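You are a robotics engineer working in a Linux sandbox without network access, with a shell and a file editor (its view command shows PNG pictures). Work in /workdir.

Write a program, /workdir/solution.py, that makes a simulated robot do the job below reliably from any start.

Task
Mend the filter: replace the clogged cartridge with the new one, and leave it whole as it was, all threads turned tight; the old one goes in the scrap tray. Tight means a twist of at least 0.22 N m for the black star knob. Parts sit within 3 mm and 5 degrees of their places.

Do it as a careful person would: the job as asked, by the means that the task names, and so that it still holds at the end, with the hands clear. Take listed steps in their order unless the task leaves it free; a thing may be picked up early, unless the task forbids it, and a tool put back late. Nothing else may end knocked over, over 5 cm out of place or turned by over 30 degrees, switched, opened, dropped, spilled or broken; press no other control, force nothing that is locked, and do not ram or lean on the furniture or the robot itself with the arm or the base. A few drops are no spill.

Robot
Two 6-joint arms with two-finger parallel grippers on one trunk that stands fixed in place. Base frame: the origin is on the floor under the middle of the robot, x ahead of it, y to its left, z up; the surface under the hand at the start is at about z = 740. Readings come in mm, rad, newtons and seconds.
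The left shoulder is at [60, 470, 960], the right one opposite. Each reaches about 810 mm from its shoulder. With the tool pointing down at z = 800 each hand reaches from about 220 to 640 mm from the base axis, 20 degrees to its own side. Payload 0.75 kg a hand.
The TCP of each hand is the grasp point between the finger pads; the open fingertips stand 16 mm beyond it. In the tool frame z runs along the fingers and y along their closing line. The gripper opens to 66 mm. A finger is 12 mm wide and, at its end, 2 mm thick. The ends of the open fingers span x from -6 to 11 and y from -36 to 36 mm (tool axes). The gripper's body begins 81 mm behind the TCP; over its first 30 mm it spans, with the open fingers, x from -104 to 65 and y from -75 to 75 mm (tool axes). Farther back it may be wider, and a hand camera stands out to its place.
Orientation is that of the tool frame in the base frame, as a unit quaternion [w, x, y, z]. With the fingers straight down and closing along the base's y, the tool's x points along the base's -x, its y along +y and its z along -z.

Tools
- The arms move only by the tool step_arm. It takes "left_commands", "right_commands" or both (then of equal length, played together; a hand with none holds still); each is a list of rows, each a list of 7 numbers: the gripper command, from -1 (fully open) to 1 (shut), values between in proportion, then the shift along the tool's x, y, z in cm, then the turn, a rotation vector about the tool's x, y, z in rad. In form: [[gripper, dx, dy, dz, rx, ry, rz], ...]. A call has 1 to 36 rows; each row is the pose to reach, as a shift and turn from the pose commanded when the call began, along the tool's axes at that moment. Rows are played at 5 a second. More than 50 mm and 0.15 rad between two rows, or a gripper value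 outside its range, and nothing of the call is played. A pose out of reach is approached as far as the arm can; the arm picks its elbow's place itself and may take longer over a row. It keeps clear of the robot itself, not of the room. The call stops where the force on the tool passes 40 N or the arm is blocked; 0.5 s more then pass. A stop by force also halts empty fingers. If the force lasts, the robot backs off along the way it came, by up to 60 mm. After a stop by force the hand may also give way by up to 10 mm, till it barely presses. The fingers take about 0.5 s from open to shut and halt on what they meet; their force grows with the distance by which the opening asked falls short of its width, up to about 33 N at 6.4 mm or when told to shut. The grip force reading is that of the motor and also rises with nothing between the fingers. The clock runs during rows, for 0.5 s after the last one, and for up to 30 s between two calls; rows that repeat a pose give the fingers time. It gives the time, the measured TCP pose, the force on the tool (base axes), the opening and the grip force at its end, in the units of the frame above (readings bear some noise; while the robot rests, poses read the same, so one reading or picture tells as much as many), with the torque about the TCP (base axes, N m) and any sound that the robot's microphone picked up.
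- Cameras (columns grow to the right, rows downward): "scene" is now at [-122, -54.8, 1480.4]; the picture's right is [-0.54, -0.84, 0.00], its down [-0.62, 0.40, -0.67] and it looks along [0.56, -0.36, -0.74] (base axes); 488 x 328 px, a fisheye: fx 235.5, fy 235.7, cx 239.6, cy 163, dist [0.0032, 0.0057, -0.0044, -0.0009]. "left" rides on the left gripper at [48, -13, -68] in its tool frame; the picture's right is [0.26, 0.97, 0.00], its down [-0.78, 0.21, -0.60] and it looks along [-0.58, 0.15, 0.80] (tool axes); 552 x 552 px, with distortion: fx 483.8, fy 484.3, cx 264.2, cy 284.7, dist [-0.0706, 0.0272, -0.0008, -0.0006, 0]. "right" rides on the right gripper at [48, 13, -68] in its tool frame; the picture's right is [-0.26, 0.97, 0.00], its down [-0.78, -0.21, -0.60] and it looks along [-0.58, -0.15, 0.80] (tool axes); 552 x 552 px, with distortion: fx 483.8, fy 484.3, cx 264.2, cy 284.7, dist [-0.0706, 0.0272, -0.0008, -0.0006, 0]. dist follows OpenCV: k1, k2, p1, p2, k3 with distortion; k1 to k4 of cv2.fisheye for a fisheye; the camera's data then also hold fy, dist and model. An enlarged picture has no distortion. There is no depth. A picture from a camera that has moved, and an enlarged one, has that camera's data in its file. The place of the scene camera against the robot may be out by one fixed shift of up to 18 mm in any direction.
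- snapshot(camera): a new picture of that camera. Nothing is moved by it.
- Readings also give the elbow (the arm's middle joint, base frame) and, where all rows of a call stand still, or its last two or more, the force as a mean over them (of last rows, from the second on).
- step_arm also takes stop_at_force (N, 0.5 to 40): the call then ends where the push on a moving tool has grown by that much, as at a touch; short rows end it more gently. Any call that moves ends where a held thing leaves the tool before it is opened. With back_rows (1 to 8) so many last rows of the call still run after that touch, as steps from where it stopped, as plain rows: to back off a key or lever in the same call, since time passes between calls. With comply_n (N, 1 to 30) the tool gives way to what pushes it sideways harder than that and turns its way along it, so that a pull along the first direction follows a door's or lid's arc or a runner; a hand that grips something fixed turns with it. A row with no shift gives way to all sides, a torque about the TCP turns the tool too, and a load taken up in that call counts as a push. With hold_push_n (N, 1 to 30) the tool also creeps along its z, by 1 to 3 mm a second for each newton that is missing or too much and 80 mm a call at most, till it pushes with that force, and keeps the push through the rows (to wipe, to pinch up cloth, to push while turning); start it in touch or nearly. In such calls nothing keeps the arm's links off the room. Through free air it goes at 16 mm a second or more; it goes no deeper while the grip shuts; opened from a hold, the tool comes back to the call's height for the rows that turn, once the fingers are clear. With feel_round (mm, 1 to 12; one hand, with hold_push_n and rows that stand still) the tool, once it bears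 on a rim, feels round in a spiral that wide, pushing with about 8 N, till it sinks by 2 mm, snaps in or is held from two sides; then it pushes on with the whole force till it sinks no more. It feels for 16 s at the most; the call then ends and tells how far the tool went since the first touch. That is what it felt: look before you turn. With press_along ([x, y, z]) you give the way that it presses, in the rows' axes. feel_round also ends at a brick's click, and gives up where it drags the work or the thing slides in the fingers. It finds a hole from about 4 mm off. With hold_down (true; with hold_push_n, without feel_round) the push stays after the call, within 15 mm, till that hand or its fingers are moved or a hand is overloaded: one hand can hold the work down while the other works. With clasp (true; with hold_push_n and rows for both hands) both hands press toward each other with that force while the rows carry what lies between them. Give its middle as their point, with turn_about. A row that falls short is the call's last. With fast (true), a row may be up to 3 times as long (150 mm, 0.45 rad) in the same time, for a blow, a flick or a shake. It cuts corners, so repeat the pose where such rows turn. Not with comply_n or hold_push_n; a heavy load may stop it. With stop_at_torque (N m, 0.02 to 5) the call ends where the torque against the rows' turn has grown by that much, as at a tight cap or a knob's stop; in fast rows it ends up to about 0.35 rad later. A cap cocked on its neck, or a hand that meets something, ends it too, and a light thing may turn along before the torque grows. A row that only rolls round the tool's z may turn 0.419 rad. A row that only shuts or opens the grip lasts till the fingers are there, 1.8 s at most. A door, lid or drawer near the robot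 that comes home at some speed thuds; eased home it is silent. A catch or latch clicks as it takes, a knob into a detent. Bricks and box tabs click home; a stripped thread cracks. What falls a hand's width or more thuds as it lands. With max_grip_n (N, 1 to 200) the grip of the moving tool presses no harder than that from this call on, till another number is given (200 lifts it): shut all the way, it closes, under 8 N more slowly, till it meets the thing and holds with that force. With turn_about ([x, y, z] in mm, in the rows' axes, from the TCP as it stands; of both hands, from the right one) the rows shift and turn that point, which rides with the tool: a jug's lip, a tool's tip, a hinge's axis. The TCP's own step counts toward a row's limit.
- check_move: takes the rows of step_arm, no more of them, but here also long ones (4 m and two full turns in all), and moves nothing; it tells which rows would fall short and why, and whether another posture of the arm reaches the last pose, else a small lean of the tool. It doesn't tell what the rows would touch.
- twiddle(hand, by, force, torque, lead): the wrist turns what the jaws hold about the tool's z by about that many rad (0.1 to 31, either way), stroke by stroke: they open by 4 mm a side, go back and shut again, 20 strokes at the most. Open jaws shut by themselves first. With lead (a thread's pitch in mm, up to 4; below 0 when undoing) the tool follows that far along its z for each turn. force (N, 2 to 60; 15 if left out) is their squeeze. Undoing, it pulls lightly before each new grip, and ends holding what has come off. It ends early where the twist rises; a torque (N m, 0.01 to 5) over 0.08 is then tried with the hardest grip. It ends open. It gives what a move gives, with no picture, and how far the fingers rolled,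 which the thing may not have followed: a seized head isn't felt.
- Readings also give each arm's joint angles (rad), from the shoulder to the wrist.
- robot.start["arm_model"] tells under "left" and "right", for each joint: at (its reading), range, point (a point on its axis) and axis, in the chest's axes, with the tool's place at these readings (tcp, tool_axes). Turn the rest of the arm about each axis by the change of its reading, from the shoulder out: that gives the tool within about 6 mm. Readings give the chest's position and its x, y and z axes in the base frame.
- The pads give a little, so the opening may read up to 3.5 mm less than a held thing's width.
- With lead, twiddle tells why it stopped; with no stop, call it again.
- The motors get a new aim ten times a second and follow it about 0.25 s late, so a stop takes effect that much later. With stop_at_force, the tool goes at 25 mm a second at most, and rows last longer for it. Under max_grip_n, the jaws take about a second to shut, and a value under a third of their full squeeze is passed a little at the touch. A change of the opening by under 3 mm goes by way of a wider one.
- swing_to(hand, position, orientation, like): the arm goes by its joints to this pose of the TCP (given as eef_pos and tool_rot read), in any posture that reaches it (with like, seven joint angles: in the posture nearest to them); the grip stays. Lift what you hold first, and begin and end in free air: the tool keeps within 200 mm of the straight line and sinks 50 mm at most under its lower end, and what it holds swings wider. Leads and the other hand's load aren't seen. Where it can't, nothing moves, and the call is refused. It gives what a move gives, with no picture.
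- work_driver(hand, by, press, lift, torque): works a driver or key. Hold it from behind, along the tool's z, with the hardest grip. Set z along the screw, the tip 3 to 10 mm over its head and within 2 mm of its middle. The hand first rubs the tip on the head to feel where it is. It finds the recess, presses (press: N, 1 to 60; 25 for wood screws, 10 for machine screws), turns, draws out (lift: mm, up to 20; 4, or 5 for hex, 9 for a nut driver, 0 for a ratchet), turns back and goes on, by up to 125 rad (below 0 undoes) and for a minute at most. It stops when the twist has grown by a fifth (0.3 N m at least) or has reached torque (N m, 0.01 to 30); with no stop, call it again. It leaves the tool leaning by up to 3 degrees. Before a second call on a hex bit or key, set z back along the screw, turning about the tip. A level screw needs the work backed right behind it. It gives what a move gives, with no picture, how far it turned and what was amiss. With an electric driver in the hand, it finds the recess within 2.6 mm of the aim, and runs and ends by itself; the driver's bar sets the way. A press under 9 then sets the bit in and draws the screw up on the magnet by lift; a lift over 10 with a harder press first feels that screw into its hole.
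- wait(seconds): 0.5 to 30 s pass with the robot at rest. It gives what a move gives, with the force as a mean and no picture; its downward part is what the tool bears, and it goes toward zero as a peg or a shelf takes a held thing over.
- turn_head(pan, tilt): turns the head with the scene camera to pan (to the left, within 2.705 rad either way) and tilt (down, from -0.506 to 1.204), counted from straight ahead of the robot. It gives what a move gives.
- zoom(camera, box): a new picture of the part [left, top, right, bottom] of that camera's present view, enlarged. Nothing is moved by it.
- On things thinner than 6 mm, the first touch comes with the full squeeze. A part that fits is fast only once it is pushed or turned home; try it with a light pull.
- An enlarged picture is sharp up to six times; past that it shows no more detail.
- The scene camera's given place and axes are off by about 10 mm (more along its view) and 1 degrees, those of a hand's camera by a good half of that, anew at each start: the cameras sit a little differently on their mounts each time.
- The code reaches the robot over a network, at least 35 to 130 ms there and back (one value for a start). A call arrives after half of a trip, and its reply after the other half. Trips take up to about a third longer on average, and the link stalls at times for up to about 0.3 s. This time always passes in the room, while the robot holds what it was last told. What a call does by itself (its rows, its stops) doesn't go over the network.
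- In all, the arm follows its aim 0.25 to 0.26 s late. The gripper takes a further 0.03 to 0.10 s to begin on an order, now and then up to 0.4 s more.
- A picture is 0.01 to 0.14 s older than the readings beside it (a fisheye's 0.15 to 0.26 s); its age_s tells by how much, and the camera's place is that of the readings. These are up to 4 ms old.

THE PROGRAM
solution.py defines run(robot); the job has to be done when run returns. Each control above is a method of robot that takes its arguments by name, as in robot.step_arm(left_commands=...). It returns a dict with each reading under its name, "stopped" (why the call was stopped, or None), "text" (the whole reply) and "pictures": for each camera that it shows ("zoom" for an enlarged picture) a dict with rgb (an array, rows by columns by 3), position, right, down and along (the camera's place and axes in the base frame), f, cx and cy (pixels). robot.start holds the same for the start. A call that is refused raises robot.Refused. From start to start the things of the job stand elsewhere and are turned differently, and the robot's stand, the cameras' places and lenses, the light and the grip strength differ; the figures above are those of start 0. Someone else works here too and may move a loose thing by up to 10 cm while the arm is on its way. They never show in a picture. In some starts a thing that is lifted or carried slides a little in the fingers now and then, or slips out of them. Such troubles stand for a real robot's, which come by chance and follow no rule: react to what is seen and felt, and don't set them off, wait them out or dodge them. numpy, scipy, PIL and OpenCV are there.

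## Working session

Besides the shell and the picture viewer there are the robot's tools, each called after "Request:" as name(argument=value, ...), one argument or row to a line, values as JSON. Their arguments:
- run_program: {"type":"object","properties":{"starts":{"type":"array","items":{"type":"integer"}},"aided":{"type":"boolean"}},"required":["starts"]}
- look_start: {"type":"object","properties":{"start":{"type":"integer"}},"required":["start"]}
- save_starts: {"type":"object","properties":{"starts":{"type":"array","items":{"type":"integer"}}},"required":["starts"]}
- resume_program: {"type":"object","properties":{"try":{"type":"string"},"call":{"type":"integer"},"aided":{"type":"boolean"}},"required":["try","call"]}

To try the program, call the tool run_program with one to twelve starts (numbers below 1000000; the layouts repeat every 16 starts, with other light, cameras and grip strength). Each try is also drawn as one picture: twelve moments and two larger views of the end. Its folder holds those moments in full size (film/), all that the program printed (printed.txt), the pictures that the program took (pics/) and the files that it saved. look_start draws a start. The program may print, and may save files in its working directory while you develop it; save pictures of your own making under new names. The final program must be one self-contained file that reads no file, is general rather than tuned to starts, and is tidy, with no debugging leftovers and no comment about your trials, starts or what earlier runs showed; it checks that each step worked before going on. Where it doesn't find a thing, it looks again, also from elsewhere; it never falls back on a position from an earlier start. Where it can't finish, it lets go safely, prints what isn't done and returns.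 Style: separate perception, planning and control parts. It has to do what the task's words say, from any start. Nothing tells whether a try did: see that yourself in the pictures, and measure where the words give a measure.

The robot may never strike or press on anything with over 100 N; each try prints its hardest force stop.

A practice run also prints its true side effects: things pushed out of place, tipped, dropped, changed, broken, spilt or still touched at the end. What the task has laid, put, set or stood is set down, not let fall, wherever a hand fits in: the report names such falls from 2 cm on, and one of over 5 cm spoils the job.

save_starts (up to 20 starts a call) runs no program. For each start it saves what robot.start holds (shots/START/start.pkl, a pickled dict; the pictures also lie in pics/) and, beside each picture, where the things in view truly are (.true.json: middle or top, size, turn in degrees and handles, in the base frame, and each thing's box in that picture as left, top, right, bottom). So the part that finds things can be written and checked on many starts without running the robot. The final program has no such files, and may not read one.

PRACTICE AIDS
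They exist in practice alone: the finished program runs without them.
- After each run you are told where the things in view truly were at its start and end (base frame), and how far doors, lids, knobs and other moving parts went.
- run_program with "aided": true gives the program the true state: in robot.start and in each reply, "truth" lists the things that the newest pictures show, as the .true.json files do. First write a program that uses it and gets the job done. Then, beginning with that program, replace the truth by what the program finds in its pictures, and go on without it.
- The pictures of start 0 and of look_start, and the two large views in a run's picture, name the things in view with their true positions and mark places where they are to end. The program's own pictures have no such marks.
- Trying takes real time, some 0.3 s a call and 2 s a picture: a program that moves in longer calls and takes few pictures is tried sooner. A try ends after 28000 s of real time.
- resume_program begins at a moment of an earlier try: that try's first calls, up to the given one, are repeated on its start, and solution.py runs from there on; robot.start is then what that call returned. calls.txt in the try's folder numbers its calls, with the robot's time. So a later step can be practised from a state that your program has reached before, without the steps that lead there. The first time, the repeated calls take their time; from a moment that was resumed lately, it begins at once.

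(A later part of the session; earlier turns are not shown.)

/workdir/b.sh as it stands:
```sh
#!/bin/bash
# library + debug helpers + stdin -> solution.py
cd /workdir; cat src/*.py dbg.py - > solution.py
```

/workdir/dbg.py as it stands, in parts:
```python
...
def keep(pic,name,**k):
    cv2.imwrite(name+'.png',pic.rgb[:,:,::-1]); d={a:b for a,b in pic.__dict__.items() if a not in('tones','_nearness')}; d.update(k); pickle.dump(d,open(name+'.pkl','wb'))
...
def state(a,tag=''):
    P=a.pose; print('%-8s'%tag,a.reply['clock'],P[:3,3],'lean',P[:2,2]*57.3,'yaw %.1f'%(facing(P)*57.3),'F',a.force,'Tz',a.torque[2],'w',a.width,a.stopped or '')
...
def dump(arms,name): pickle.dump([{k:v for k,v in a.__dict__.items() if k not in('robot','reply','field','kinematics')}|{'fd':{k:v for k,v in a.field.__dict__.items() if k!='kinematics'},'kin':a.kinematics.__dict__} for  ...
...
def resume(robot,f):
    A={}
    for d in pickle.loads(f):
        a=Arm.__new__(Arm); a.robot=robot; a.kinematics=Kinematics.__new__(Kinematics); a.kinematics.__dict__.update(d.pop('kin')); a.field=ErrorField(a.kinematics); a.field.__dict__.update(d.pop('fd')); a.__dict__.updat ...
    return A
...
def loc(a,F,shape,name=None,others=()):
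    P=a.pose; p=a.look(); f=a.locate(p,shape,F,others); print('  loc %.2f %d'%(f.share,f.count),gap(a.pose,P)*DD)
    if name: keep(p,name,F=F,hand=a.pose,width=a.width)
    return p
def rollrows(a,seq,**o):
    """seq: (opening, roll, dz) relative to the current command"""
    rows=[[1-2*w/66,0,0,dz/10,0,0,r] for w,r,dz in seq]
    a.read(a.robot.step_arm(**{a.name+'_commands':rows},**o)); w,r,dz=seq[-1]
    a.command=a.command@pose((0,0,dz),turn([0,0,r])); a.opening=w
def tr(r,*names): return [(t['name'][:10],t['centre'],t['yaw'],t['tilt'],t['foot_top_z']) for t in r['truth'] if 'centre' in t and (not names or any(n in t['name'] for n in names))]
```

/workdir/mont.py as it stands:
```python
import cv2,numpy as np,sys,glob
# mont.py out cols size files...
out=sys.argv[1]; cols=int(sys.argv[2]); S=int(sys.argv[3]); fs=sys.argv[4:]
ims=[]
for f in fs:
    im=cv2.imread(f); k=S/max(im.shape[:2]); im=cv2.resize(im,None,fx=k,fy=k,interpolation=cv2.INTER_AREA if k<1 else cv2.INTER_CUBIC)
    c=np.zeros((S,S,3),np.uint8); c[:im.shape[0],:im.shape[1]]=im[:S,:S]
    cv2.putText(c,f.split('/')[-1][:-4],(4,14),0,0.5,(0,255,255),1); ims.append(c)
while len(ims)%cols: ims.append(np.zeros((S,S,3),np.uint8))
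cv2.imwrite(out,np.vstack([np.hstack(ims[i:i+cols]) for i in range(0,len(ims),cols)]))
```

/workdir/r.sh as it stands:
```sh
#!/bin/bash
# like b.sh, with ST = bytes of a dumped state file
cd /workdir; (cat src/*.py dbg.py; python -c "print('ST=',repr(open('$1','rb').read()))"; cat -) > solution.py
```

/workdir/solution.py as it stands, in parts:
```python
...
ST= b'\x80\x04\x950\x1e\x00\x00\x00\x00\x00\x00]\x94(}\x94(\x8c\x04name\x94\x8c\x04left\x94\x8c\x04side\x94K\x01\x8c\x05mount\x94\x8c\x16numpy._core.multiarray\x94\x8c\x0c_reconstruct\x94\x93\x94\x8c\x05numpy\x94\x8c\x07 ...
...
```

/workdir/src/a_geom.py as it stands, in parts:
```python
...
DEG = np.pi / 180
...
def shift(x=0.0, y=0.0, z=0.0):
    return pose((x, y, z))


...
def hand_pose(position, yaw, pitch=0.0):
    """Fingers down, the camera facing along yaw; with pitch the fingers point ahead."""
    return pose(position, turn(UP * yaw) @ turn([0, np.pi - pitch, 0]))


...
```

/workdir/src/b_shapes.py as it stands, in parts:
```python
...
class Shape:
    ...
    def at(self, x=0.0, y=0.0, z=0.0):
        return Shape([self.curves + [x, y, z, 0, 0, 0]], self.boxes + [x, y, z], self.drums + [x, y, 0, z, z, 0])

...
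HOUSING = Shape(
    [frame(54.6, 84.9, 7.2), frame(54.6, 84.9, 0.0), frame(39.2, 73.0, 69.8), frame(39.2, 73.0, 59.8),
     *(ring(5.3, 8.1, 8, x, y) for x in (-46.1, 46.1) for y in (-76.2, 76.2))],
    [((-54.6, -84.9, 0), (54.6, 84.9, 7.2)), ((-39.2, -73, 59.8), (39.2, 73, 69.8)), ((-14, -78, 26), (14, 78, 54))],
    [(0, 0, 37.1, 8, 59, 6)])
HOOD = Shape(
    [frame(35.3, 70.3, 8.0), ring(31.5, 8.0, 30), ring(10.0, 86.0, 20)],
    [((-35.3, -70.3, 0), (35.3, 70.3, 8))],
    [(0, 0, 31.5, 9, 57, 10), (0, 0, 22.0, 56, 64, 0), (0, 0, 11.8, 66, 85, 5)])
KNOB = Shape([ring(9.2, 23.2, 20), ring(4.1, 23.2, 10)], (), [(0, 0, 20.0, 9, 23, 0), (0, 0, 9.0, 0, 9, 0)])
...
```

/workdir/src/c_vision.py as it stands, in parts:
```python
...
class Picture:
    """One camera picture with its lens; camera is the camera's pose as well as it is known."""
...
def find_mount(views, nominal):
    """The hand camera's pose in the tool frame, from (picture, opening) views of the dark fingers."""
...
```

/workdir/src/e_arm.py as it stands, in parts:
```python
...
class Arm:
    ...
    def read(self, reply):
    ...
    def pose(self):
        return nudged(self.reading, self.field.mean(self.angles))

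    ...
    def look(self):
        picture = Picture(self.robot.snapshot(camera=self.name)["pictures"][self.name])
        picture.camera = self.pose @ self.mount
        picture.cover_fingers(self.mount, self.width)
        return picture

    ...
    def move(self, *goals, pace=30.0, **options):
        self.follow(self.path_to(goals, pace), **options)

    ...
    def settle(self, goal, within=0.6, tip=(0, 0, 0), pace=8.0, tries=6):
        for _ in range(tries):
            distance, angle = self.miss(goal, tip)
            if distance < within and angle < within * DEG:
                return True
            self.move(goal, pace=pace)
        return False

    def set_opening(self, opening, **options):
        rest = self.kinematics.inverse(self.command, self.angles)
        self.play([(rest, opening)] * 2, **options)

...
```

```bash
cd /workdir
./r.sh runs/012_start2/st0.pkl <<'EOF'
def run(robot):
    A=resume(robot,ST); a=A['left']; f=np.array([315,20,740.]); F=pose(f)
    rollrows(a,[(45,-.4,0),(0,-.4,0),(0,-.4,0)]); state(a); keep(a.look(),'g0',hand=a.pose,width=a.width,mount=a.mount)
    P=a.pose
    a.move(shift(z=30)@P,pace=4,stop_at_force=8); state(a); print(tr(a.reply,'knob','hood'))
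    keep(a.look(),'g1',hand=a.pose,width=a.width,mount=a.mount)
    G=hand_pose(f+[-90,130,P[2,3]-825.5],-90*DEG)
    a.move(shift(z=50)@P,shift(z=140)@G,shift(z=15)@G); state(a); a.move(shift(z=.5)@G,pace=5); state(a); keep(a.look(),'g2'); print(tr(a.reply,'knob'))
    a.set_opening(50); a.move(shift(z=60)@G); keep(a.look(),'g3',hand=a.pose,width=a.width,mount=a.mount); print(tr(a.reply,'knob'))
    a.move(shift(z=150)@G,hand_pose(f+[0,110,140],-90*DEG)); loc(a,F,HOUSING+HOOD.at(z=70),'g4')
    a.move(hand_pose(f+[-20,400,200],0,-15*DEG))
    a=A['right']; V=[]
    for w in(40,66):
        a.set_opening(w); V.append((Picture(robot.snapshot(camera='right')['pictures']['right']),a.width))
    a.mount,sh=find_mount(V,a.mount); print('mount',sh)
    S=HOUSING+HOOD.at(z=70)+KNOB.at(y=-58,z=78)
    a.move(hand_pose(f+[-60,-150,220],60*DEG)); state(a); loc(a,F,S)
    a.move(hand_pose(f+[0,-140,170],90*DEG)); state(a); loc(a,F,S)
    a.set_opening(48)
    for z in(125,103):
        G=hand_pose(f+[0,-58,z],90*DEG); a.move(G,pace=10); a.settle(G,1.0); state(a,'z%d'%z)
    rollrows(a,[(45,0.4,0)]); state(a)
    v=[(0,0),(0,-.4),(0,-.8),(0,-.8),(45,-.8),(45,-.4),(45,0)]
    for i in range(11):
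        rollrows(a,[(w,r,-.155*(k+(j>3))) for k in range(5) for j,(w,r) in enumerate(v)]); state(a); print(tr(a.reply,'knob','hood'))
        if a.stopped: break
    keep(a.look(),'h0')
    dump(A.values(),'st.pkl')
EOF
```

```text
(no output)
```

Request:
resume_program(
  try="012_start2",
  call=52,
  aided=true,
)

```text
start 2: the program ran to its end; ended at 359 s after 39 calls; force stops 0; side effects: none; picture: runs/013_start2/film.png
truly, at the start (base frame, mm): cartridge middle [370.0, -196.0, 782.0], turned -43.0 degrees; filter hood middle [315.0, 20.0, 853.0], turned -90.0 degrees; black star knob middle [315.0, 78.0, 830.0], turned -90.0 degrees; black star knob middle [315.0, -38.0, 830.0], turned -90.0 degrees; scrap top [395.0, 270.0, 744.0], turned -90.0 degrees; scrap tray middle [395.0, 270.0, 755.0], turned -90.0 degrees; leaflet middle [650.0, 29.0, 873.0], turned -96.0 degrees
truly, at the end (base frame, mm): cartridge middle [370.0, -196.0, 782.0], turned -43.0 degrees; filter hood middle [315.0, 20.0, 853.0], turned -90.0 degrees; black star knob middle [224.0, 150.0, 752.0], turned -65.0 degrees; black star knob middle [315.0, -38.0, 837.0], turned 119.0 degrees; scrap top [395.0, 270.0, 744.0], turned -90.0 degrees; scrap tray middle [395.0, 270.0, 755.0], turned -90.0 degrees; leaflet middle [650.0, 29.0, 873.0], turned -96.0 degrees
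90.0, 0, [810.0, 896.0]), ('black star', [224.0, 150.0, 752.0], -65.0, 0, [740.0, 763.0]), ('black star', [315.0, -38.0, 832.0], -159.0, 0, [820.0, 844.0])]
         280.0 [315.2  -37.57 847.77] lean [0.12 0.39] yaw 67.6 F [-1.6 -1.1 -1.5] Tz 0.04 w 45.0 
[('filter hoo', [315.0, 20.0, 853.0], -90.0, 0, [810.0, 896.0]), ('black star', [224.0, 150.0, 752.0], -65.0, 0, [740.0, 763.0]), ('black star', [315.0, -38.0, 833.0], 63.0, 0, [821.0, 844.0])]
         291.4 [314.6  -37.67 848.38] lean [0.28 0.36] yaw 67.9 F [0.5 0.3 0.2] Tz -0.04 w 45.0 
[('filter hoo', [315.0, 20.0, 853.0], -90.0, 0, [810.0, 896.0]), ('black star', [224.0, 150.0, 752.0], -65.0, 0, [740.0, 763.0]), ('black star', [315.0, -38.0, 833.0], -80.0, 0, [822.0, 845.0])]
         302.5 [315.31 -38.17 849.47] lean [0.19 0.29] yaw 68.0 F [-1.1 -1.3 -0.6] Tz 0.04 w 45.0 
[('filter hoo', [315.0, 20.0, 853.0], -90.0, 0, [810.0, 896.0]), ('black star', [224.0, 150.0, 752.0], -65.0, 0, [740.0, 763.0]), ('black star', [315.0, -38.0, 834.0], 136.0, 0, [823.0, 846.0])]
         313.5 [315.01 -37.97 850.57] lean [0.19 0.29] yaw 67.9 F [-1.2 -0.3 -1.3] Tz 0.01 w 45.0 
[('filter hoo', [315.0, 20.0, 853.0], -90.0, 0, [810.0, 896.0]), ('black star', [224.0, 150.0, 752.0], -65.0, 0, [740.0, 763.0]), ('black star', [315.0, -38.0, 835.0], -20.0, 0, [823.0, 847.0])]
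         324.8 [314.72 -37.57 851.37] lean [0.19 0.29] yaw 67.9 F [-0.2 -0.5 -0.1] Tz -0.03 w 45.0 
[('filter hoo', [315.0, 20.0, 853.0], -90.0, 0, [810.0, 896.0]), ('black star', [224.0, 150.0, 752.0], -65.0, 0, [740.0, 763.0]), ('black star', [315.0, -38.0, 836.0], -165.0, 0, [824.0, 847.0])]
         335.4 [314.92 -37.26 851.97] lean [0.22 0.45] yaw 67.6 F [1.2 2.7 0.8] Tz 0.0 w 45.6 
[('filter hoo', [315.0, 20.0, 853.0], -90.0, 0, [810.0, 896.0]), ('black star', [224.0, 150.0, 752.0], -65.0, 0, [740.0, 763.0]), ('black star', [315.0, -38.0, 836.0], 43.0, 0, [825.0, 848.0])]
         346.7 [315.12 -37.36 852.47] lean [0.38 0.42] yaw 67.6 F [1.6 2.3 0.6] Tz 0.04 w 45.3 
[('filter hoo', [315.0, 20.0, 853.0], -90.0, 0, [810.0, 896.0]), ('black star', [224.0, 150.0, 752.0], -65.0, 0, [740.0, 763.0]), ('black star', [315.0, -38.0, 837.0], -99.0, 0, [825.0, 849.0])]
         358.4 [314.43 -37.86 852.88] lean [0.03 0.33] yaw 67.8 F [ 0.2  0.8 -0.7] Tz 0.01 w 45.3 
[('filter hoo', [315.0, 20.0, 853.0], -90.0, 0, [810.0, 896.0]), ('black star', [224.0, 150.0, 752.0], -65.0, 0, [740.0, 763.0]), ('black star', [315.0, -38.0, 837.0], 119.0, 0, [825.0, 849.0])]
```

```bash
cd /workdir; cut -c1-200 runs/013*/printed.txt | head -20; python mont.py tmp/a.png 3 520 runs/013*/g[0-4].png runs/013*/h0.png
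```

```text
         192.3 [315.29  77.91 852.86] lean [ 0.19 -0.17] yaw -90.2 F [-0.3 -0.6 -0.1] Tz 0.01 w 36.9 
         196.2 [315.06  77.49 881.45] lean [ 0.08 -0.29] yaw -90.1 F [ 1.1 -2.1 -0.9] Tz 0.02 w 36.9 
[('filter hoo', [315.0, 20.0, 853.0], -90.0, 0, [810.0, 896.0]), ('black star', [315.0, 78.0, 866.0], -65.0, 0, [854.0, 878.0]), ('black star', [315.0, -38.0, 830.0], -90.0, 0, [818.0, 841.0])]
         199.9 [224.64 152.94 782.88] lean [-0.06  0.17] yaw -90.3 F [-0.8  1.3 -0.1] Tz 0.03 w 36.9 
         202.4 [223.83 149.15 767.85] lean [ 0.06 -0.03] yaw -90.1 F [-0.7  2.5 -1. ] Tz 0.05 w 36.9 
[('black star', [224.0, 150.0, 752.0], -65.0, 0, [740.0, 764.0]), ('black star', [315.0, -38.0, 830.0], -90.0, 0, [818.0, 841.0])]
[('black star', [224.0, 150.0, 752.0], -65.0, 0, [740.0, 763.0]), ('black star', [315.0, -38.0, 830.0], -90.0, 0, [818.0, 841.0])]
  loc 0.82 230 [-0.02 -0.17 -0.08 -0.03  0.01  0.02]
mount 0.9947089947089947
         219.6 [ 255.3 -130.5  961.2] lean [ 0.06 -0.1 ] yaw 60.1 F [ 0.2 -0.7  0. ] Tz 0.02 w 66.0 
  loc 0.86 333 [ 0.91 -0.71  3.16  0.09  0.38  0.98]
         223.0 [ 314.98 -121.51  908.76] lean [-0.2  -0.23] yaw 90.0 F [-1.9 -1.3 -1.6] Tz 0.01 w 66.0 
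  loc 0.91 303 [-0.93 -0.19 -0.57 -0.08  0.02  0.13]
z125     231.2 [314.89 -37.85 864.99] lean [-0.13 -0.06] yaw 89.9 F [-1.4 -0.7 -0.5] Tz 0.01 w 48.0 
z103     233.4 [314.47 -38.49 843.29] lean [-0.05  0.18] yaw 89.9 F [ 0.4  0.  -0.6] Tz 0.01 w 48.0 
         234.7 [314.68 -38.58 843.68] lean [-0.16  0.2 ] yaw 67.5 F [-0.4 -1.8 -0.3] Tz -0.01 w 45.0 
         245.6 [314.68 -37.98 844.58] lean [0.19 0.29] yaw 67.9 F [-0.5 -2.4  0.2] Tz -0.03 w 45.3 
[('filter hoo', [315.0, 20.0, 853.0], -90.0, 0, [810.0, 896.0]), ('black star', [224.0, 150.0, 752.0], -65.0, 0, [740.0, 763.0]), ('black star', [315.0, -38.0, 830.0], 124.0, 0, [819.0, 842.0])]
         257.0 [314.59 -38.08 845.77] lean [0.09 0.23] yaw 67.9 F [-1.1 -2.  -0.7] Tz -0.03 w 45.3 
[('filter hoo', [315.0, 20.0, 853.0], -90.0, 0, [810.0, 896.0]), ('black star', [224.0, 150.0, 752.0], -65.0, 0, [740.0, 763.0]), ('black star', [315.0, -38.0, 831.0], -17.0, 0, [819.0, 843.0])]
```

View /workdir/tmp/a.png

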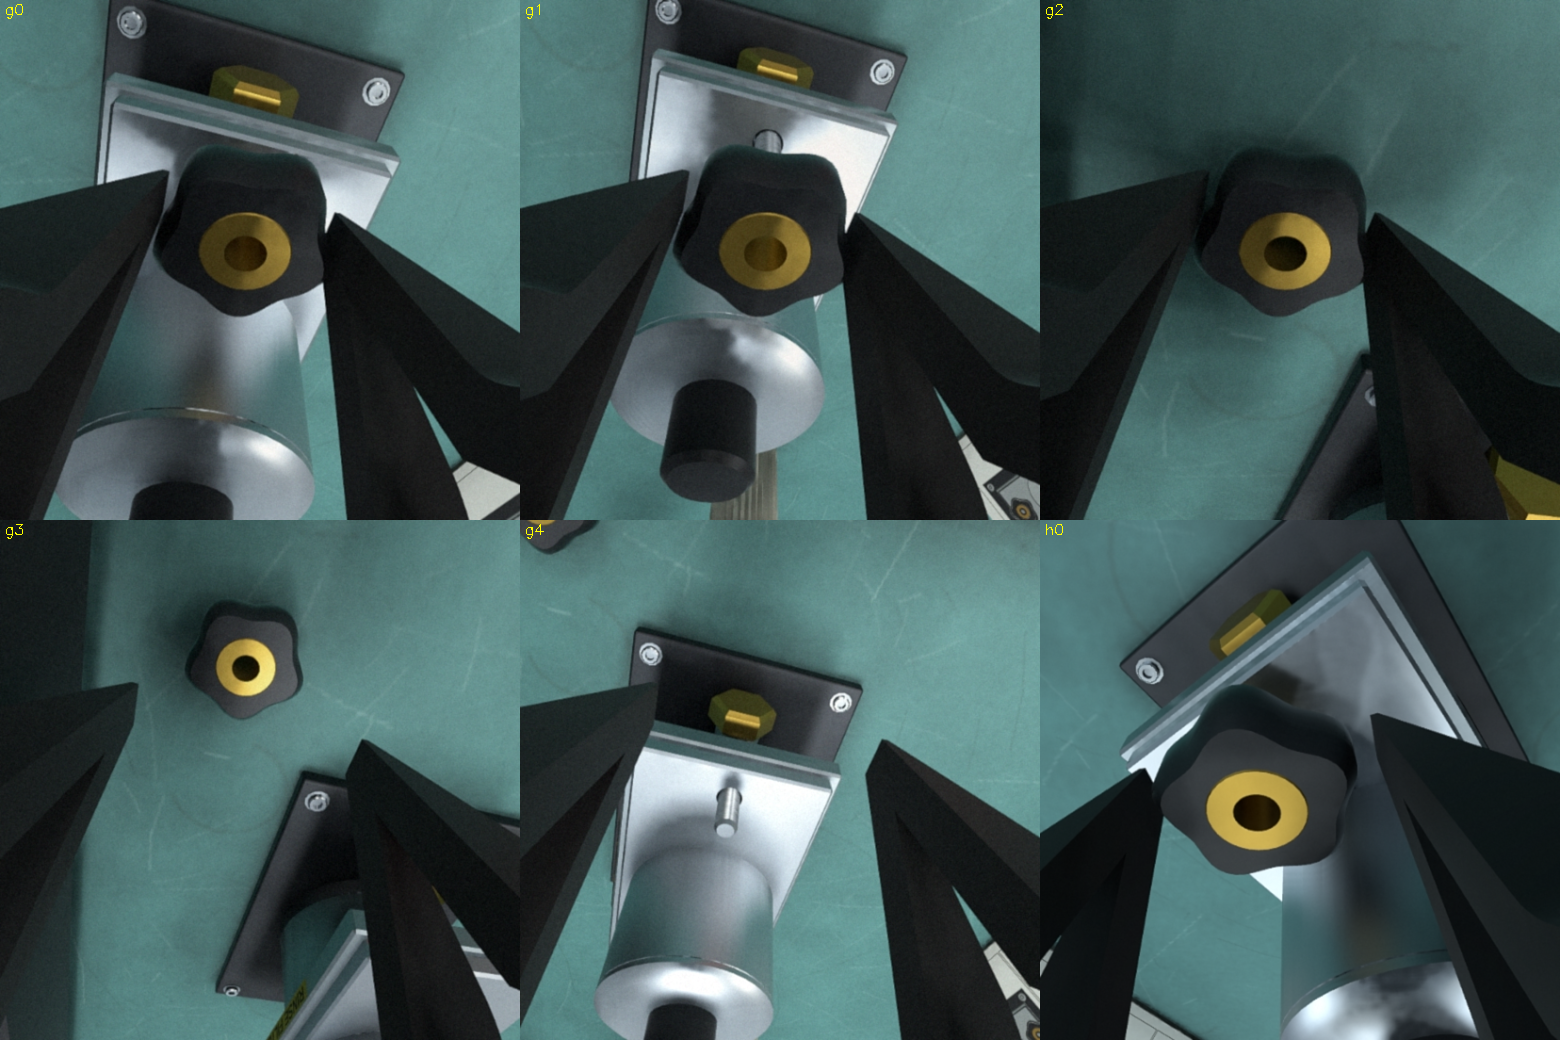

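```bash
cd /workdir; cat >> dbg.py <<'EOF'
def kp(a,name,**k): keep(a.look(),name,hand=a.pose,width=a.width,mount=a.mount,truth=a.robot.snapshot(camera=a.name)['truth'] if k.pop('t',0) else None,**k)
def pt(a,*names):
    for t in a.reply['truth']:
        if 'centre' in t and (not names or any(n in t['name'] for n in names)): print('     T',t['name'],t['centre'],t['size'],t['yaw'],t['tilt'],t['foot_top_z'])
EOF
./r.sh runs/013_start2/st.pkl <<'EOF'
def run(robot):
    A=resume(robot,ST); a=A['right']; f=np.array([315,20,740.]); F=pose(f)
    rollrows(a,[(45,-.4,0),(0,-.4,0),(0,-.4,0)]); state(a)
    P=a.pose
    a.move(shift(z=30)@P,pace=4,stop_at_force=8); state(a)
    G=hand_pose(f+[-70,-140,P[2,3]-825.5],90*DEG)
    a.move(shift(z=50)@P,shift(z=140)@G,shift(z=15)@G); a.move(shift(z=.5)@G,pace=5); state(a)
    a.set_opening(50); a.move(shift(z=100)@G,hand_pose(f+[-20,-400,260],0,-15*DEG))
    a=A['left']
    a.move(hand_pose(f+[-30,60,230],-60*DEG)); loc(a,F,HOUSING+HOOD.at(z=70),'a0')
    G=hand_pose(f+[0,0,153],-60*DEG); a.set_opening(40); a.move(shift(z=30)@G); a.move(G,pace=8); a.settle(G,0.8); state(a); kp(a,'a1')
    a.set_opening(0); state(a); P=a.pose; print(robot.wait(seconds=1)['text']); kp(a,'a2')
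    for z in(5,15,30,60,90):
        a.move(shift(z=z)@P,pace=4,stop_at_force=20,learn=False); state(a,'z%d'%z); kp(a,'b%d'%z); a.read(robot.wait(seconds=.5)); pt(a,'hood','spring','cap','clog')
    G=hand_pose([290,260,740+P[2,3]-810],-60*DEG)
    a.move(shift(z=170)@G,shift(z=20)@G,learn=False); state(a); a.move(G,pace=4,learn=False); state(a); pt(a,'hood')
    a.set_opening(50); a.move(shift(z=60)@G); kp(a,'c0'); 
    dump(A.values(),'st0.pkl')
    for i,(d,yaw,pit) in enumerate([([0,60,210],-90,0),([-50,30,190],-30,0),([-40,70,150],-60,20),([20,30,250],-60,-20)]):
        a.move(shift(z=260-d[2])@hand_pose(f+d,yaw*DEG,pit*DEG),hand_pose(f+d,yaw*DEG,pit*DEG)); loc(a,F,HOUSING,'d%d'%i)
    a.read(robot.wait(seconds=.5)); pt(a)
    dump(A.values(),'st.pkl')
EOF
```

```text
(no output)
```

Request:
resume_program(
  try="013_start2",
  call=91,
  aided=true,
)

```text
start 2: the program crashed; ended at 444 s after 48 calls; force stops 0; side effects: none; picture: runs/014_start2/film.png
truly, at the start (base frame, mm): cartridge middle [370.0, -196.0, 782.0], turned -43.0 degrees; filter hood middle [315.0, 20.0, 853.0], turned -90.0 degrees; black star knob middle [315.0, 78.0, 830.0], turned -90.0 degrees; black star knob middle [315.0, -38.0, 830.0], turned -90.0 degrees; scrap top [395.0, 270.0, 744.0], turned -90.0 degrees; scrap tray middle [395.0, 270.0, 755.0], turned -90.0 degrees; leaflet middle [650.0, 29.0, 873.0], turned -96.0 degrees
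truly, at the end (base frame, mm): cartridge middle [370.0, -196.0, 782.0], turned -43.0 degrees; pressure plate middle [315.0, 20.0, 847.0], turned -90.0 degrees; filter spring middle [315.0, 20.0, 856.0], turned -90.0 degrees; filter hood middle [290.0, 261.0, 783.0], turned -90.0 degrees; black star knob middle [224.0, 150.0, 752.0], turned -65.0 degrees; black star knob middle [244.0, -117.0, 752.0], turned 127.0 degrees; clogged cartridge middle [315.0, 20.0, 798.0], turned -90.0 degrees; scrap top [395.0, 270.0, 744.0], turned -90.0 degrees; scrap tray middle [395.0, 270.0, 755.0], turned -90.0 degrees; leaflet middle [650.0, 29.0, 873.0], turned -96.0 degrees
.0 0 [814.0, 900.0]
z15      405.8 [315.75  19.95 899.03] lean [-0.45  0.49] yaw -60.0 F [ 1.2 -1.6 -3.4] Tz 0.0 w 23.2 
     T filter hood [315.0, 20.0, 862.0] [142.0, 72.0, 86.0] -90.0 0 [819.0, 906.0]
z30      410.2 [315.7   19.12 914.64] lean [-0.43  0.5 ] yaw -60.0 F [ 1.7 -3.2 -3.5] Tz -0.01 w 23.2 
     T filter hood [315.0, 20.0, 878.0] [142.0, 72.0, 86.0] -90.0 0 [834.0, 921.0]
z60      415.3 [316.36  19.04 944.67] lean [-0.41  0.51] yaw -60.0 F [ 2.  -3.8 -2.4] Tz 0.02 w 23.2 
     T filter hood [316.0, 20.0, 908.0] [142.0, 72.0, 86.0] -90.0 0 [864.0, 951.0]
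z90      420.4 [315.89  19.13 975.09] lean [-0.5   0.58] yaw -59.9 F [ 1.  -3.4 -2. ] Tz -0.04 w 23.2 
     T filter hood [316.0, 19.0, 938.0] [142.0, 72.0, 86.0] -90.0 0 [895.0, 981.0]
         426.1 [289.76 261.52 838.31] lean [-0.01  0.18] yaw -59.9 F [-1.1  2.4 -3.3] Tz 0.02 w 23.2 
         428.6 [289.63 260.05 820.58] lean [-0.03 -0.05] yaw -59.7 F [-1.8  1.1 -2.6] Tz 0.02 w 23.2 
     T filter hood [290.0, 261.0, 783.0] [142.0, 72.0, 86.0] -90.0 0 [740.0, 826.0]
  loc 0.92 195 [-0.14 -0.23 -0.06 -0.06  0.03 -0.08]
  loc 0.64 194 [ 0.3  -0.15  0.19 -0.17  0.12 -0.12]
  loc 0.65 191 [-0.39  0.3  -0.37 -0.1   0.22 -0.15]
Traceback (most recent call last):
  File "solution.py", line 778, in run
    a.move(shift(z=260-d[2])@hand_pose(f+d,yaw*DEG,pit*DEG),hand_pose(f+d,yaw*DEG,pit*DEG)); loc(a,F,HOUSING,'d%d'%i)
    ~~~~~~^^^^^^^^^^^^^^^^^^^^^^^^^^^^^^^^^^^^^^^^^^^^^^^^^^^^^^^^^^^^^^^^^^^^^^^^^^^^^^^^^
  File "solution.py", line 669, in move
    self.follow(self.path_to(goals, pace), **options)
    ~~~~~~~~~~~^^^^^^^^^^^^^^^^^^^^^^^^^^^^^^^^^^^^^^
  File "solution.py", line 640, in follow
    self.play(self._within_limits(rows), **options)
    ~~~~~~~~~^^^^^^^^^^^^^^^^^^^^^^^^^^^^^^^^^^^^^^
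  File "solution.py", line 619, in play
    self.read(self.robot.step_arm(**{self.name + "_commands": np.round(part, 5).tolist()}, **options))
              ~~~~~~~~~~~~~~~~~~~^^^^^^^^^^^^^^^^^^^^^^^^^^^^^^^^^^^^^^^^^^^^^^^^^^^^^^^^^^^^^^^^^^^^
Refused: row 7 steps farther than a row can; nothing moved
```

```bash
cd /workdir; cut -c1-200 runs/014*/printed.txt | head -42; python mont.py tmp/a.png 4 440 runs/014*/{a1,a2,b15,b60,b90,c0,d0,d1,d2}.png
```

```text
         360.4 [314.12 -38.47 853.09] lean [-0.13  0.1 ] yaw 90.1 F [-0.2 -0.7 -0.6] Tz -0.03 w 35.6 
         364.4 [313.   -39.82 883.6 ] lean [-0.13  0.1 ] yaw 90.2 F [-0.1 -1.4 -1.2] Tz -0.03 w 35.6 
         370.1 [ 244.29 -119.51  768.65] lean [-0.13 -0.06] yaw 89.9 F [-0.6 -1.2 -0.6] Tz 0.0 w 35.6 
  loc 0.81 301 [-0.77  0.36 -0.29 -0.11 -0.1   0.04]
         396.0 [315.21  19.89 889.71] lean [-0.23  0.2 ] yaw -60.0 F [-1.   0.9 -1.4] Tz 0.04 w 40.0 
         397.4 [315.31  19.89 889.91] lean [-0.23  0.2 ] yaw -60.0 F [ 0.9 -0.5 -0.8] Tz -0.02 w 23.2 
clock: 399.1
left_eef_pos: [312.9, 17.4, 889.9]
left_tool_rot: [-0.003, 0.506, 0.862, -0.017]
left_ft_force: [1.3, 0.9, 0.2]
left_mean force: [0.13, -0.11, 0.18]
left_wrist_torque: [-0.06, -0.03, -0.01]
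left_width: 23.2
left_gripper_force: 31.6
left_joint angles: [1.049, 0.635, 0.0, 1.192, 0.033, 1.302, -0.021]
left_elbow: [173.0, 273.9, 1166.1]
right_eef_pos: [293.8, -379.0, 998.4]
right_tool_rot: [-0.124, 0.006, 0.992, -0.002]
right_ft_force: [0.7, 0.3, -0.3]
right_mean force: [0.46, -0.03, -0.01]
right_wrist_torque: [0.01, 0.0, 0.01]
right_width: 49.6
right_gripper_force: 0.2
right_joint angles: [0.312, -0.175, 0.0, 1.993, 0.075, 1.562, 0.314]
right_elbow: [65.8, -468.0, 1266.2]
chest position: [-0.0, 0.1, 960.0]
chest axes: [[1.0, 0.0, 0.0], [0.0, 1.0, 0.0], [0.0, 0.0, 1.0]]
head pan, tilt: [0.25, 1.002]
z5       401.7 [315.82  19.52 893.51] lean [-0.32  0.26] yaw -60.0 F [ 0.3  1.3 -4.4] Tz 0.01 w 23.2 
     T filter hood [315.0, 20.0, 857.0] [142.0, 72.0, 86.0] -90.0 0 [814.0, 900.0]
z15      405.8 [315.75  19.95 899.03] lean [-0.45  0.49] yaw -60.0 F [ 1.2 -1.6 -3.4] Tz 0.0 w 23.2 
     T filter hood [315.0, 20.0, 862.0] [142.0, 72.0, 86.0] -90.0 0 [819.0, 906.0]
z30      410.2 [315.7   19.12 914.64] lean [-0.43  0.5 ] yaw -60.0 F [ 1.7 -3.2 -3.5] Tz -0.01 w 23.2 
     T filter hood [315.0, 20.0, 878.0] [142.0, 72.0, 86.0] -90.0 0 [834.0, 921.0]
z60      415.3 [316.36  19.04 944.67] lean [-0.41  0.51] yaw -60.0 F [ 2.  -3.8 -2.4] Tz 0.02 w 23.2 
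     T filter hood [316.0, 20.0, 908.0] [142.0, 72.0, 86.0] -90.0 0 [864.0, 951.0]
z90      420.4 [315.89  19.13 975.09] lean [-0.5   0.58] yaw -59.9 F [ 1.  -3.4 -2. ] Tz -0.04 w 23.2 
     T filter hood [316.0, 19.0, 938.0] [142.0, 72.0, 86.0] -90.0 0 [895.0, 981.0]
         426.1 [289.76 261.52 838.31] lean [-0.01  0.18] yaw -59.9 F [-1.1  2.4 -3.3] Tz 0.02 w 23.2 
         428.6 [289.63 260.05 820.58] lean [-0.03 -0.05] yaw -59.7 F [-1.8  1.1 -2.6] Tz 0.02 w 23.2 
     T filter hood [290.0, 261.0, 783.0] [142.0, 72.0, 86.0] -90.0 0 [740.0, 826.0]
  loc 0.92 195 [-0.14 -0.23 -0.06 -0.06  0.03 -0.08]
```

View /workdir/tmp/a.png

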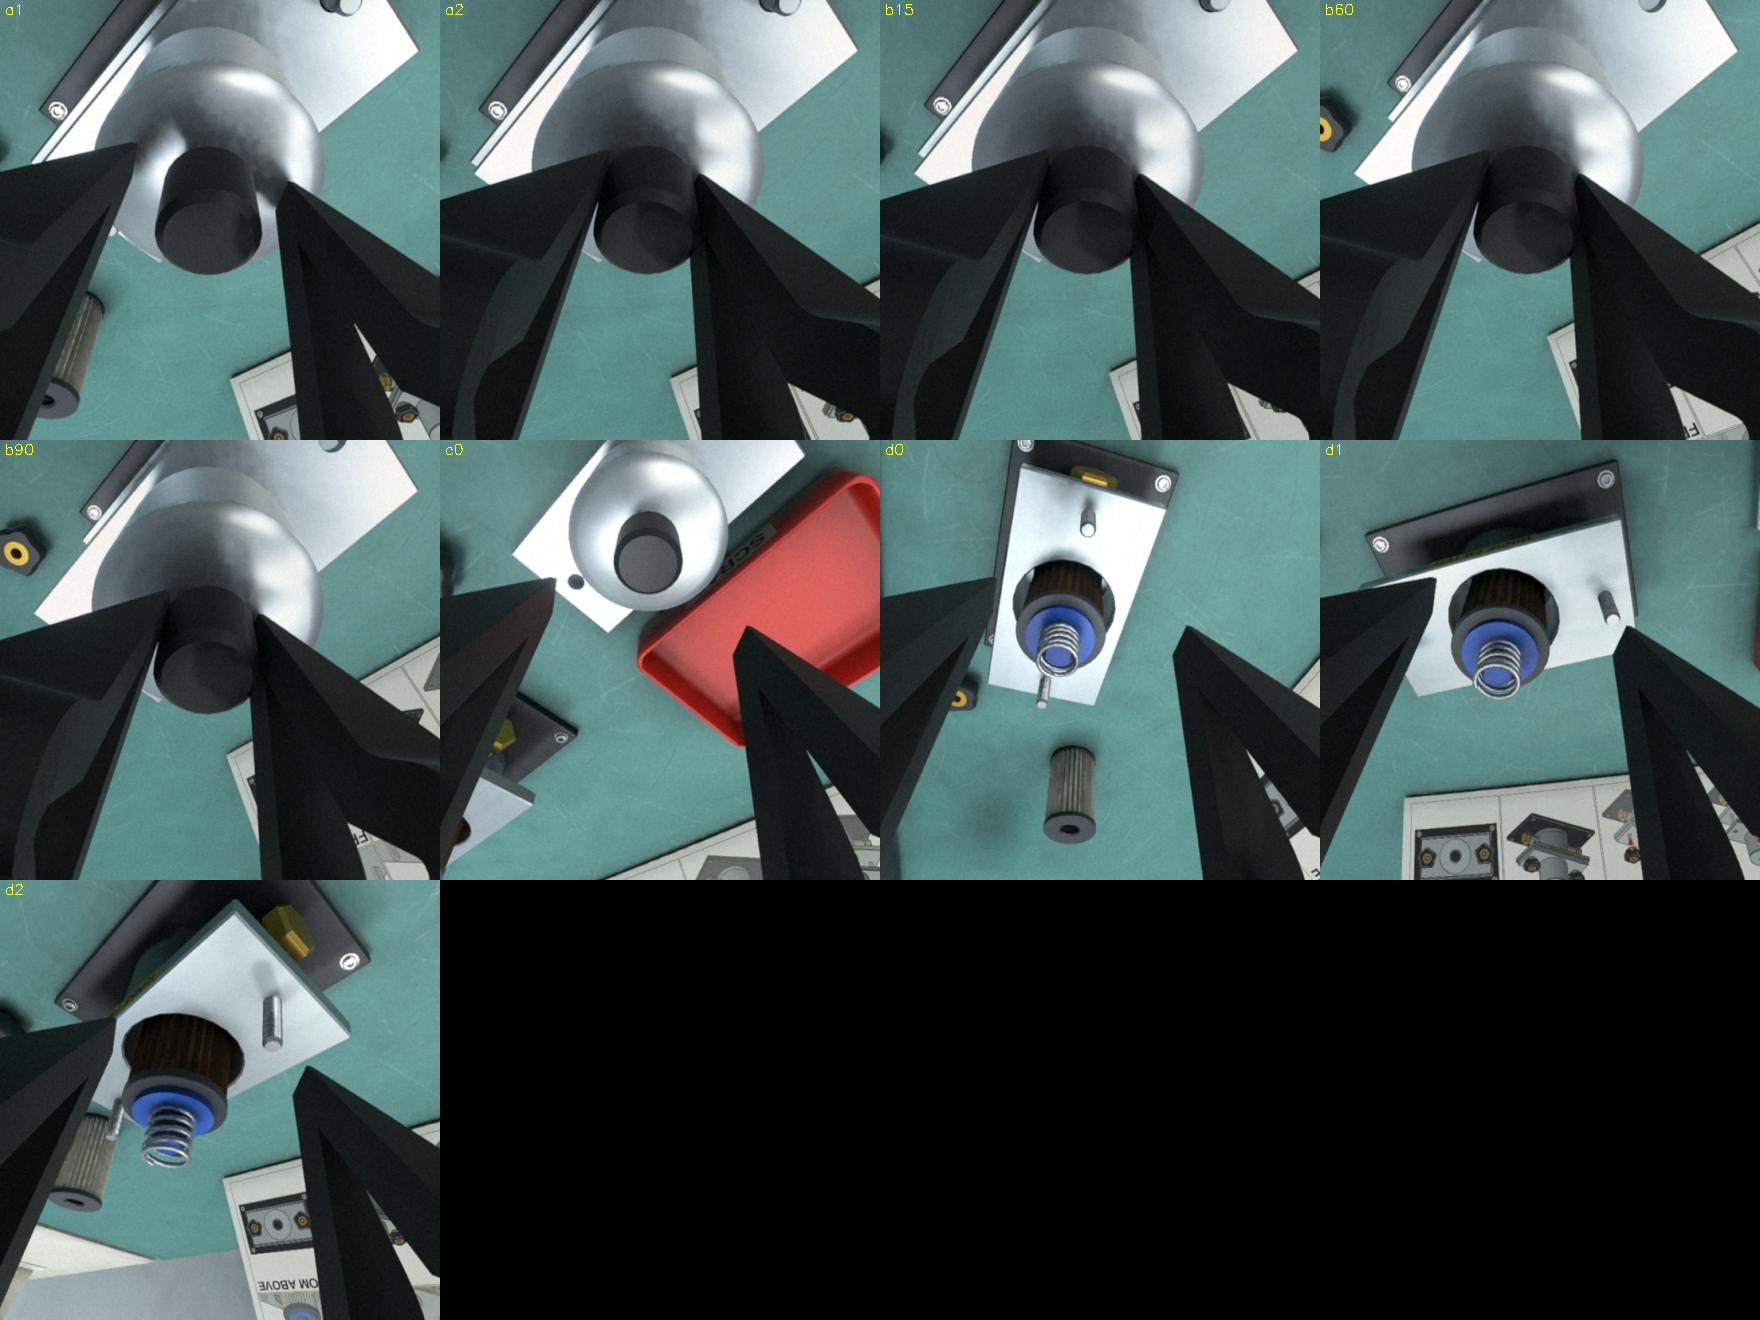

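```bash
cd /workdir; tail -22 runs/014*/calls.txt | head -14; ./r.sh runs/014_start2/st0.pkl <<'EOF'
def run(robot):
    A=resume(robot,ST); a=A['left']; f=np.array([315,20,740.]); F=pose(f); state(a)
    a.move(shift(z=80)@a.pose,hand_pose(f+[-20,35,190],-60*DEG)); loc(a,F,HOUSING,'a0'); a.read(robot.wait(seconds=.5)); pt(a)
    print([t for t in a.reply['truth'] if 'spring' in t['name'] or 'plate' in t['name']])
    def pick(G,w,name,force=200):
        a.set_opening(w); a.move(shift(z=25)@G); kp(a,name+'0'); a.move(G,pace=6); a.settle(G,.7); state(a); kp(a,name+'1'); a.set_opening(0,max_grip_n=force); state(a); kp(a,name+'2')
    def put(G,w,name):
        a.move(shift(z=935-G[2,3])@G,shift(z=15)@G); kp(a,name+'4'); a.move(G,pace=4); state(a); a.set_opening(w); a.move(shift(z=25)@G,pace=8); kp(a,name+'5'); a.move(shift(z=60)@G); kp(a,name+'6'); a.read(robot.wait(seconds=.5)); pt(a,'spring','plate','clog'); a.move(shift(z=935-G[2,3])@G)
    G=hand_pose(f+[0,0,127],-60*DEG); pick(G,36,'s'); P=a.pose; a.move(shift(z=35)@P,pace=6); kp(a,'s3');a.read(robot.wait(seconds=.5)); pt(a,'spring','plate','clog')
    dump(A.values(),'st1.pkl')
    put(hand_pose([410,150,740+P[2,3]-844],-60*DEG),36,'s')
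    a.move(hand_pose(f+[-20,35,190],-60*DEG)); loc(a,F,HOUSING,'a1')
    dump(A.values(),'st.pkl')
EOF
```

```text
117 405.9 s snapshot
118 407.0 s wait
119 410.2 s step_arm
120 410.3 s snapshot
121 411.5 s wait
122 415.3 s step_arm
123 415.4 s snapshot
124 416.6 s wait
125 420.4 s step_arm
126 420.5 s snapshot
127 421.7 s wait
128 426.1 s step_arm
129 428.6 s step_arm
130 429.8 s step_arm
```

Request:
resume_program(
  try="014_start2",
  call=132,
  aided=true,
)

```text
start 2: the program ran to its end; ended at 476 s after 31 calls; force stops 0; side effects: none; picture: runs/015_start2/film.png
truly, at the start (base frame, mm): cartridge middle [370.0, -196.0, 782.0], turned -43.0 degrees; filter hood middle [315.0, 20.0, 853.0], turned -90.0 degrees; black star knob middle [315.0, 78.0, 830.0], turned -90.0 degrees; black star knob middle [315.0, -38.0, 830.0], turned -90.0 degrees; scrap top [395.0, 270.0, 744.0], turned -90.0 degrees; scrap tray middle [395.0, 270.0, 755.0], turned -90.0 degrees; leaflet middle [650.0, 29.0, 873.0], turned -96.0 degrees
truly, at the end (base frame, mm): cartridge middle [370.0, -196.0, 782.0], turned -43.0 degrees; pressure plate middle [315.0, 20.0, 847.0], turned -90.0 degrees; filter spring middle [412.0, 147.0, 751.0], turned -90.0 degrees; filter hood middle [290.0, 261.0, 783.0], turned -90.0 degrees; black star knob middle [224.0, 150.0, 752.0], turned -65.0 degrees; black star knob middle [244.0, -117.0, 752.0], turned 127.0 degrees; clogged cartridge middle [315.0, 20.0, 798.0], turned -90.0 degrees; scrap top [395.0, 270.0, 744.0], turned -90.0 degrees; scrap tray middle [395.0, 270.0, 755.0], turned -90.0 degrees; leaflet middle [650.0, 29.0, 873.0], turned -96.0 degrees
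         431.8 [291.83 258.26 880.  ] lean [ 0.23 -0.14] yaw -59.9 F [ 2.2 -2.  -1. ] Tz -0.01 w 50.2 
  loc 0.83 180 [ 0.08  0.13 -0.17  0.   -0.02 -0.05]
     T cartridge [370.0, -196.0, 782.0] [50.0, 50.0, 85.0] -43.0 0 [740.0, 825.0]
     T pressure plate [315.0, 20.0, 847.0] [38.0, 38.0, 28.0] -90.0 0 [833.0, 861.0]
     T filter spring [315.0, 20.0, 856.0] [23.0, 23.0, 22.0] -90.0 0 [845.0, 867.0]
     T filter hood [290.0, 261.0, 783.0] [142.0, 72.0, 86.0] -90.0 0 [740.0, 826.0]
     T black star knob [224.0, 150.0, 752.0] [38.0, 37.0, 23.0] -65.0 0 [740.0, 763.0]
     T black star knob [244.0, -117.0, 752.0] [38.0, 37.0, 23.0] 127.0 0 [740.0, 763.0]
     T clogged cartridge [315.0, 20.0, 798.0] [50.0, 50.0, 85.0] -90.0 0 [756.0, 841.0]
     T scrap tray [395.0, 270.0, 755.0] [150.0, 110.0, 30.0] -90.0 0 [740.0, 770.0]
     T leaflet [650.0, 29.0, 873.0] [420.0, 193.0, 265.0] -96.0 0 [740.0, 1005.0]
[{'name': 'pressure plate', 'centre': [315.0, 20.0, 847.0], 'size': [38.0, 38.0, 28.0], 'yaw': -90.0, 'tilt': 0, 'foot_top_z': [833.0, 861.0]}, {'name': 'filter spring', 'centre': [315.0, 20.0, 856.0], 'size': [23.0, 23.0, 22.0], 'yaw': -90.0, 'tilt': 0, 'foot_top_z': [845.0, 867.0]}]
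         452.5 [314.03  20.91 866.72] lean [-0.23  0.19] yaw -60.0 F [-2.   3.  -1.1] Tz 0.01 w 36.3 
         453.9 [314.64  20.22 868.02] lean [-0.13  0.13] yaw -60.0 F [0.1 0.5 0. ] Tz 0.01 w 21.4 
     T pressure plate [315.0, 20.0, 847.0] [38.0, 38.0, 28.0] -90.0 0 [833.0, 861.0]
     T filter spring [315.0, 19.0, 890.0] [23.0, 23.0, 22.0] -90.0 0 [879.0, 901.0]
     T clogged cartridge [315.0, 20.0, 798.0] [50.0, 50.0, 85.0] -90.0 0 [756.0, 841.0]
         464.2 [411.64 148.9  764.99] lean [ 0.24 -0.23] yaw -60.1 F [ 2.1 -1.4 -0.6] Tz -0.03 w 21.4 
     T filter spring [412.0, 147.0, 751.0] [23.0, 23.0, 22.0] -90.0 0 [740.0, 762.0]
  loc 0.81 182 [-0.04 -0.07 -0.03 -0.03 -0.02 -0.01]
```

```bash
cd /workdir; python mont.py tmp/a.png 3 552 runs/015*/{a0,s0,s1,s2,s3,s4,s5,s6,a1}.png
```

```text
(no output)
```

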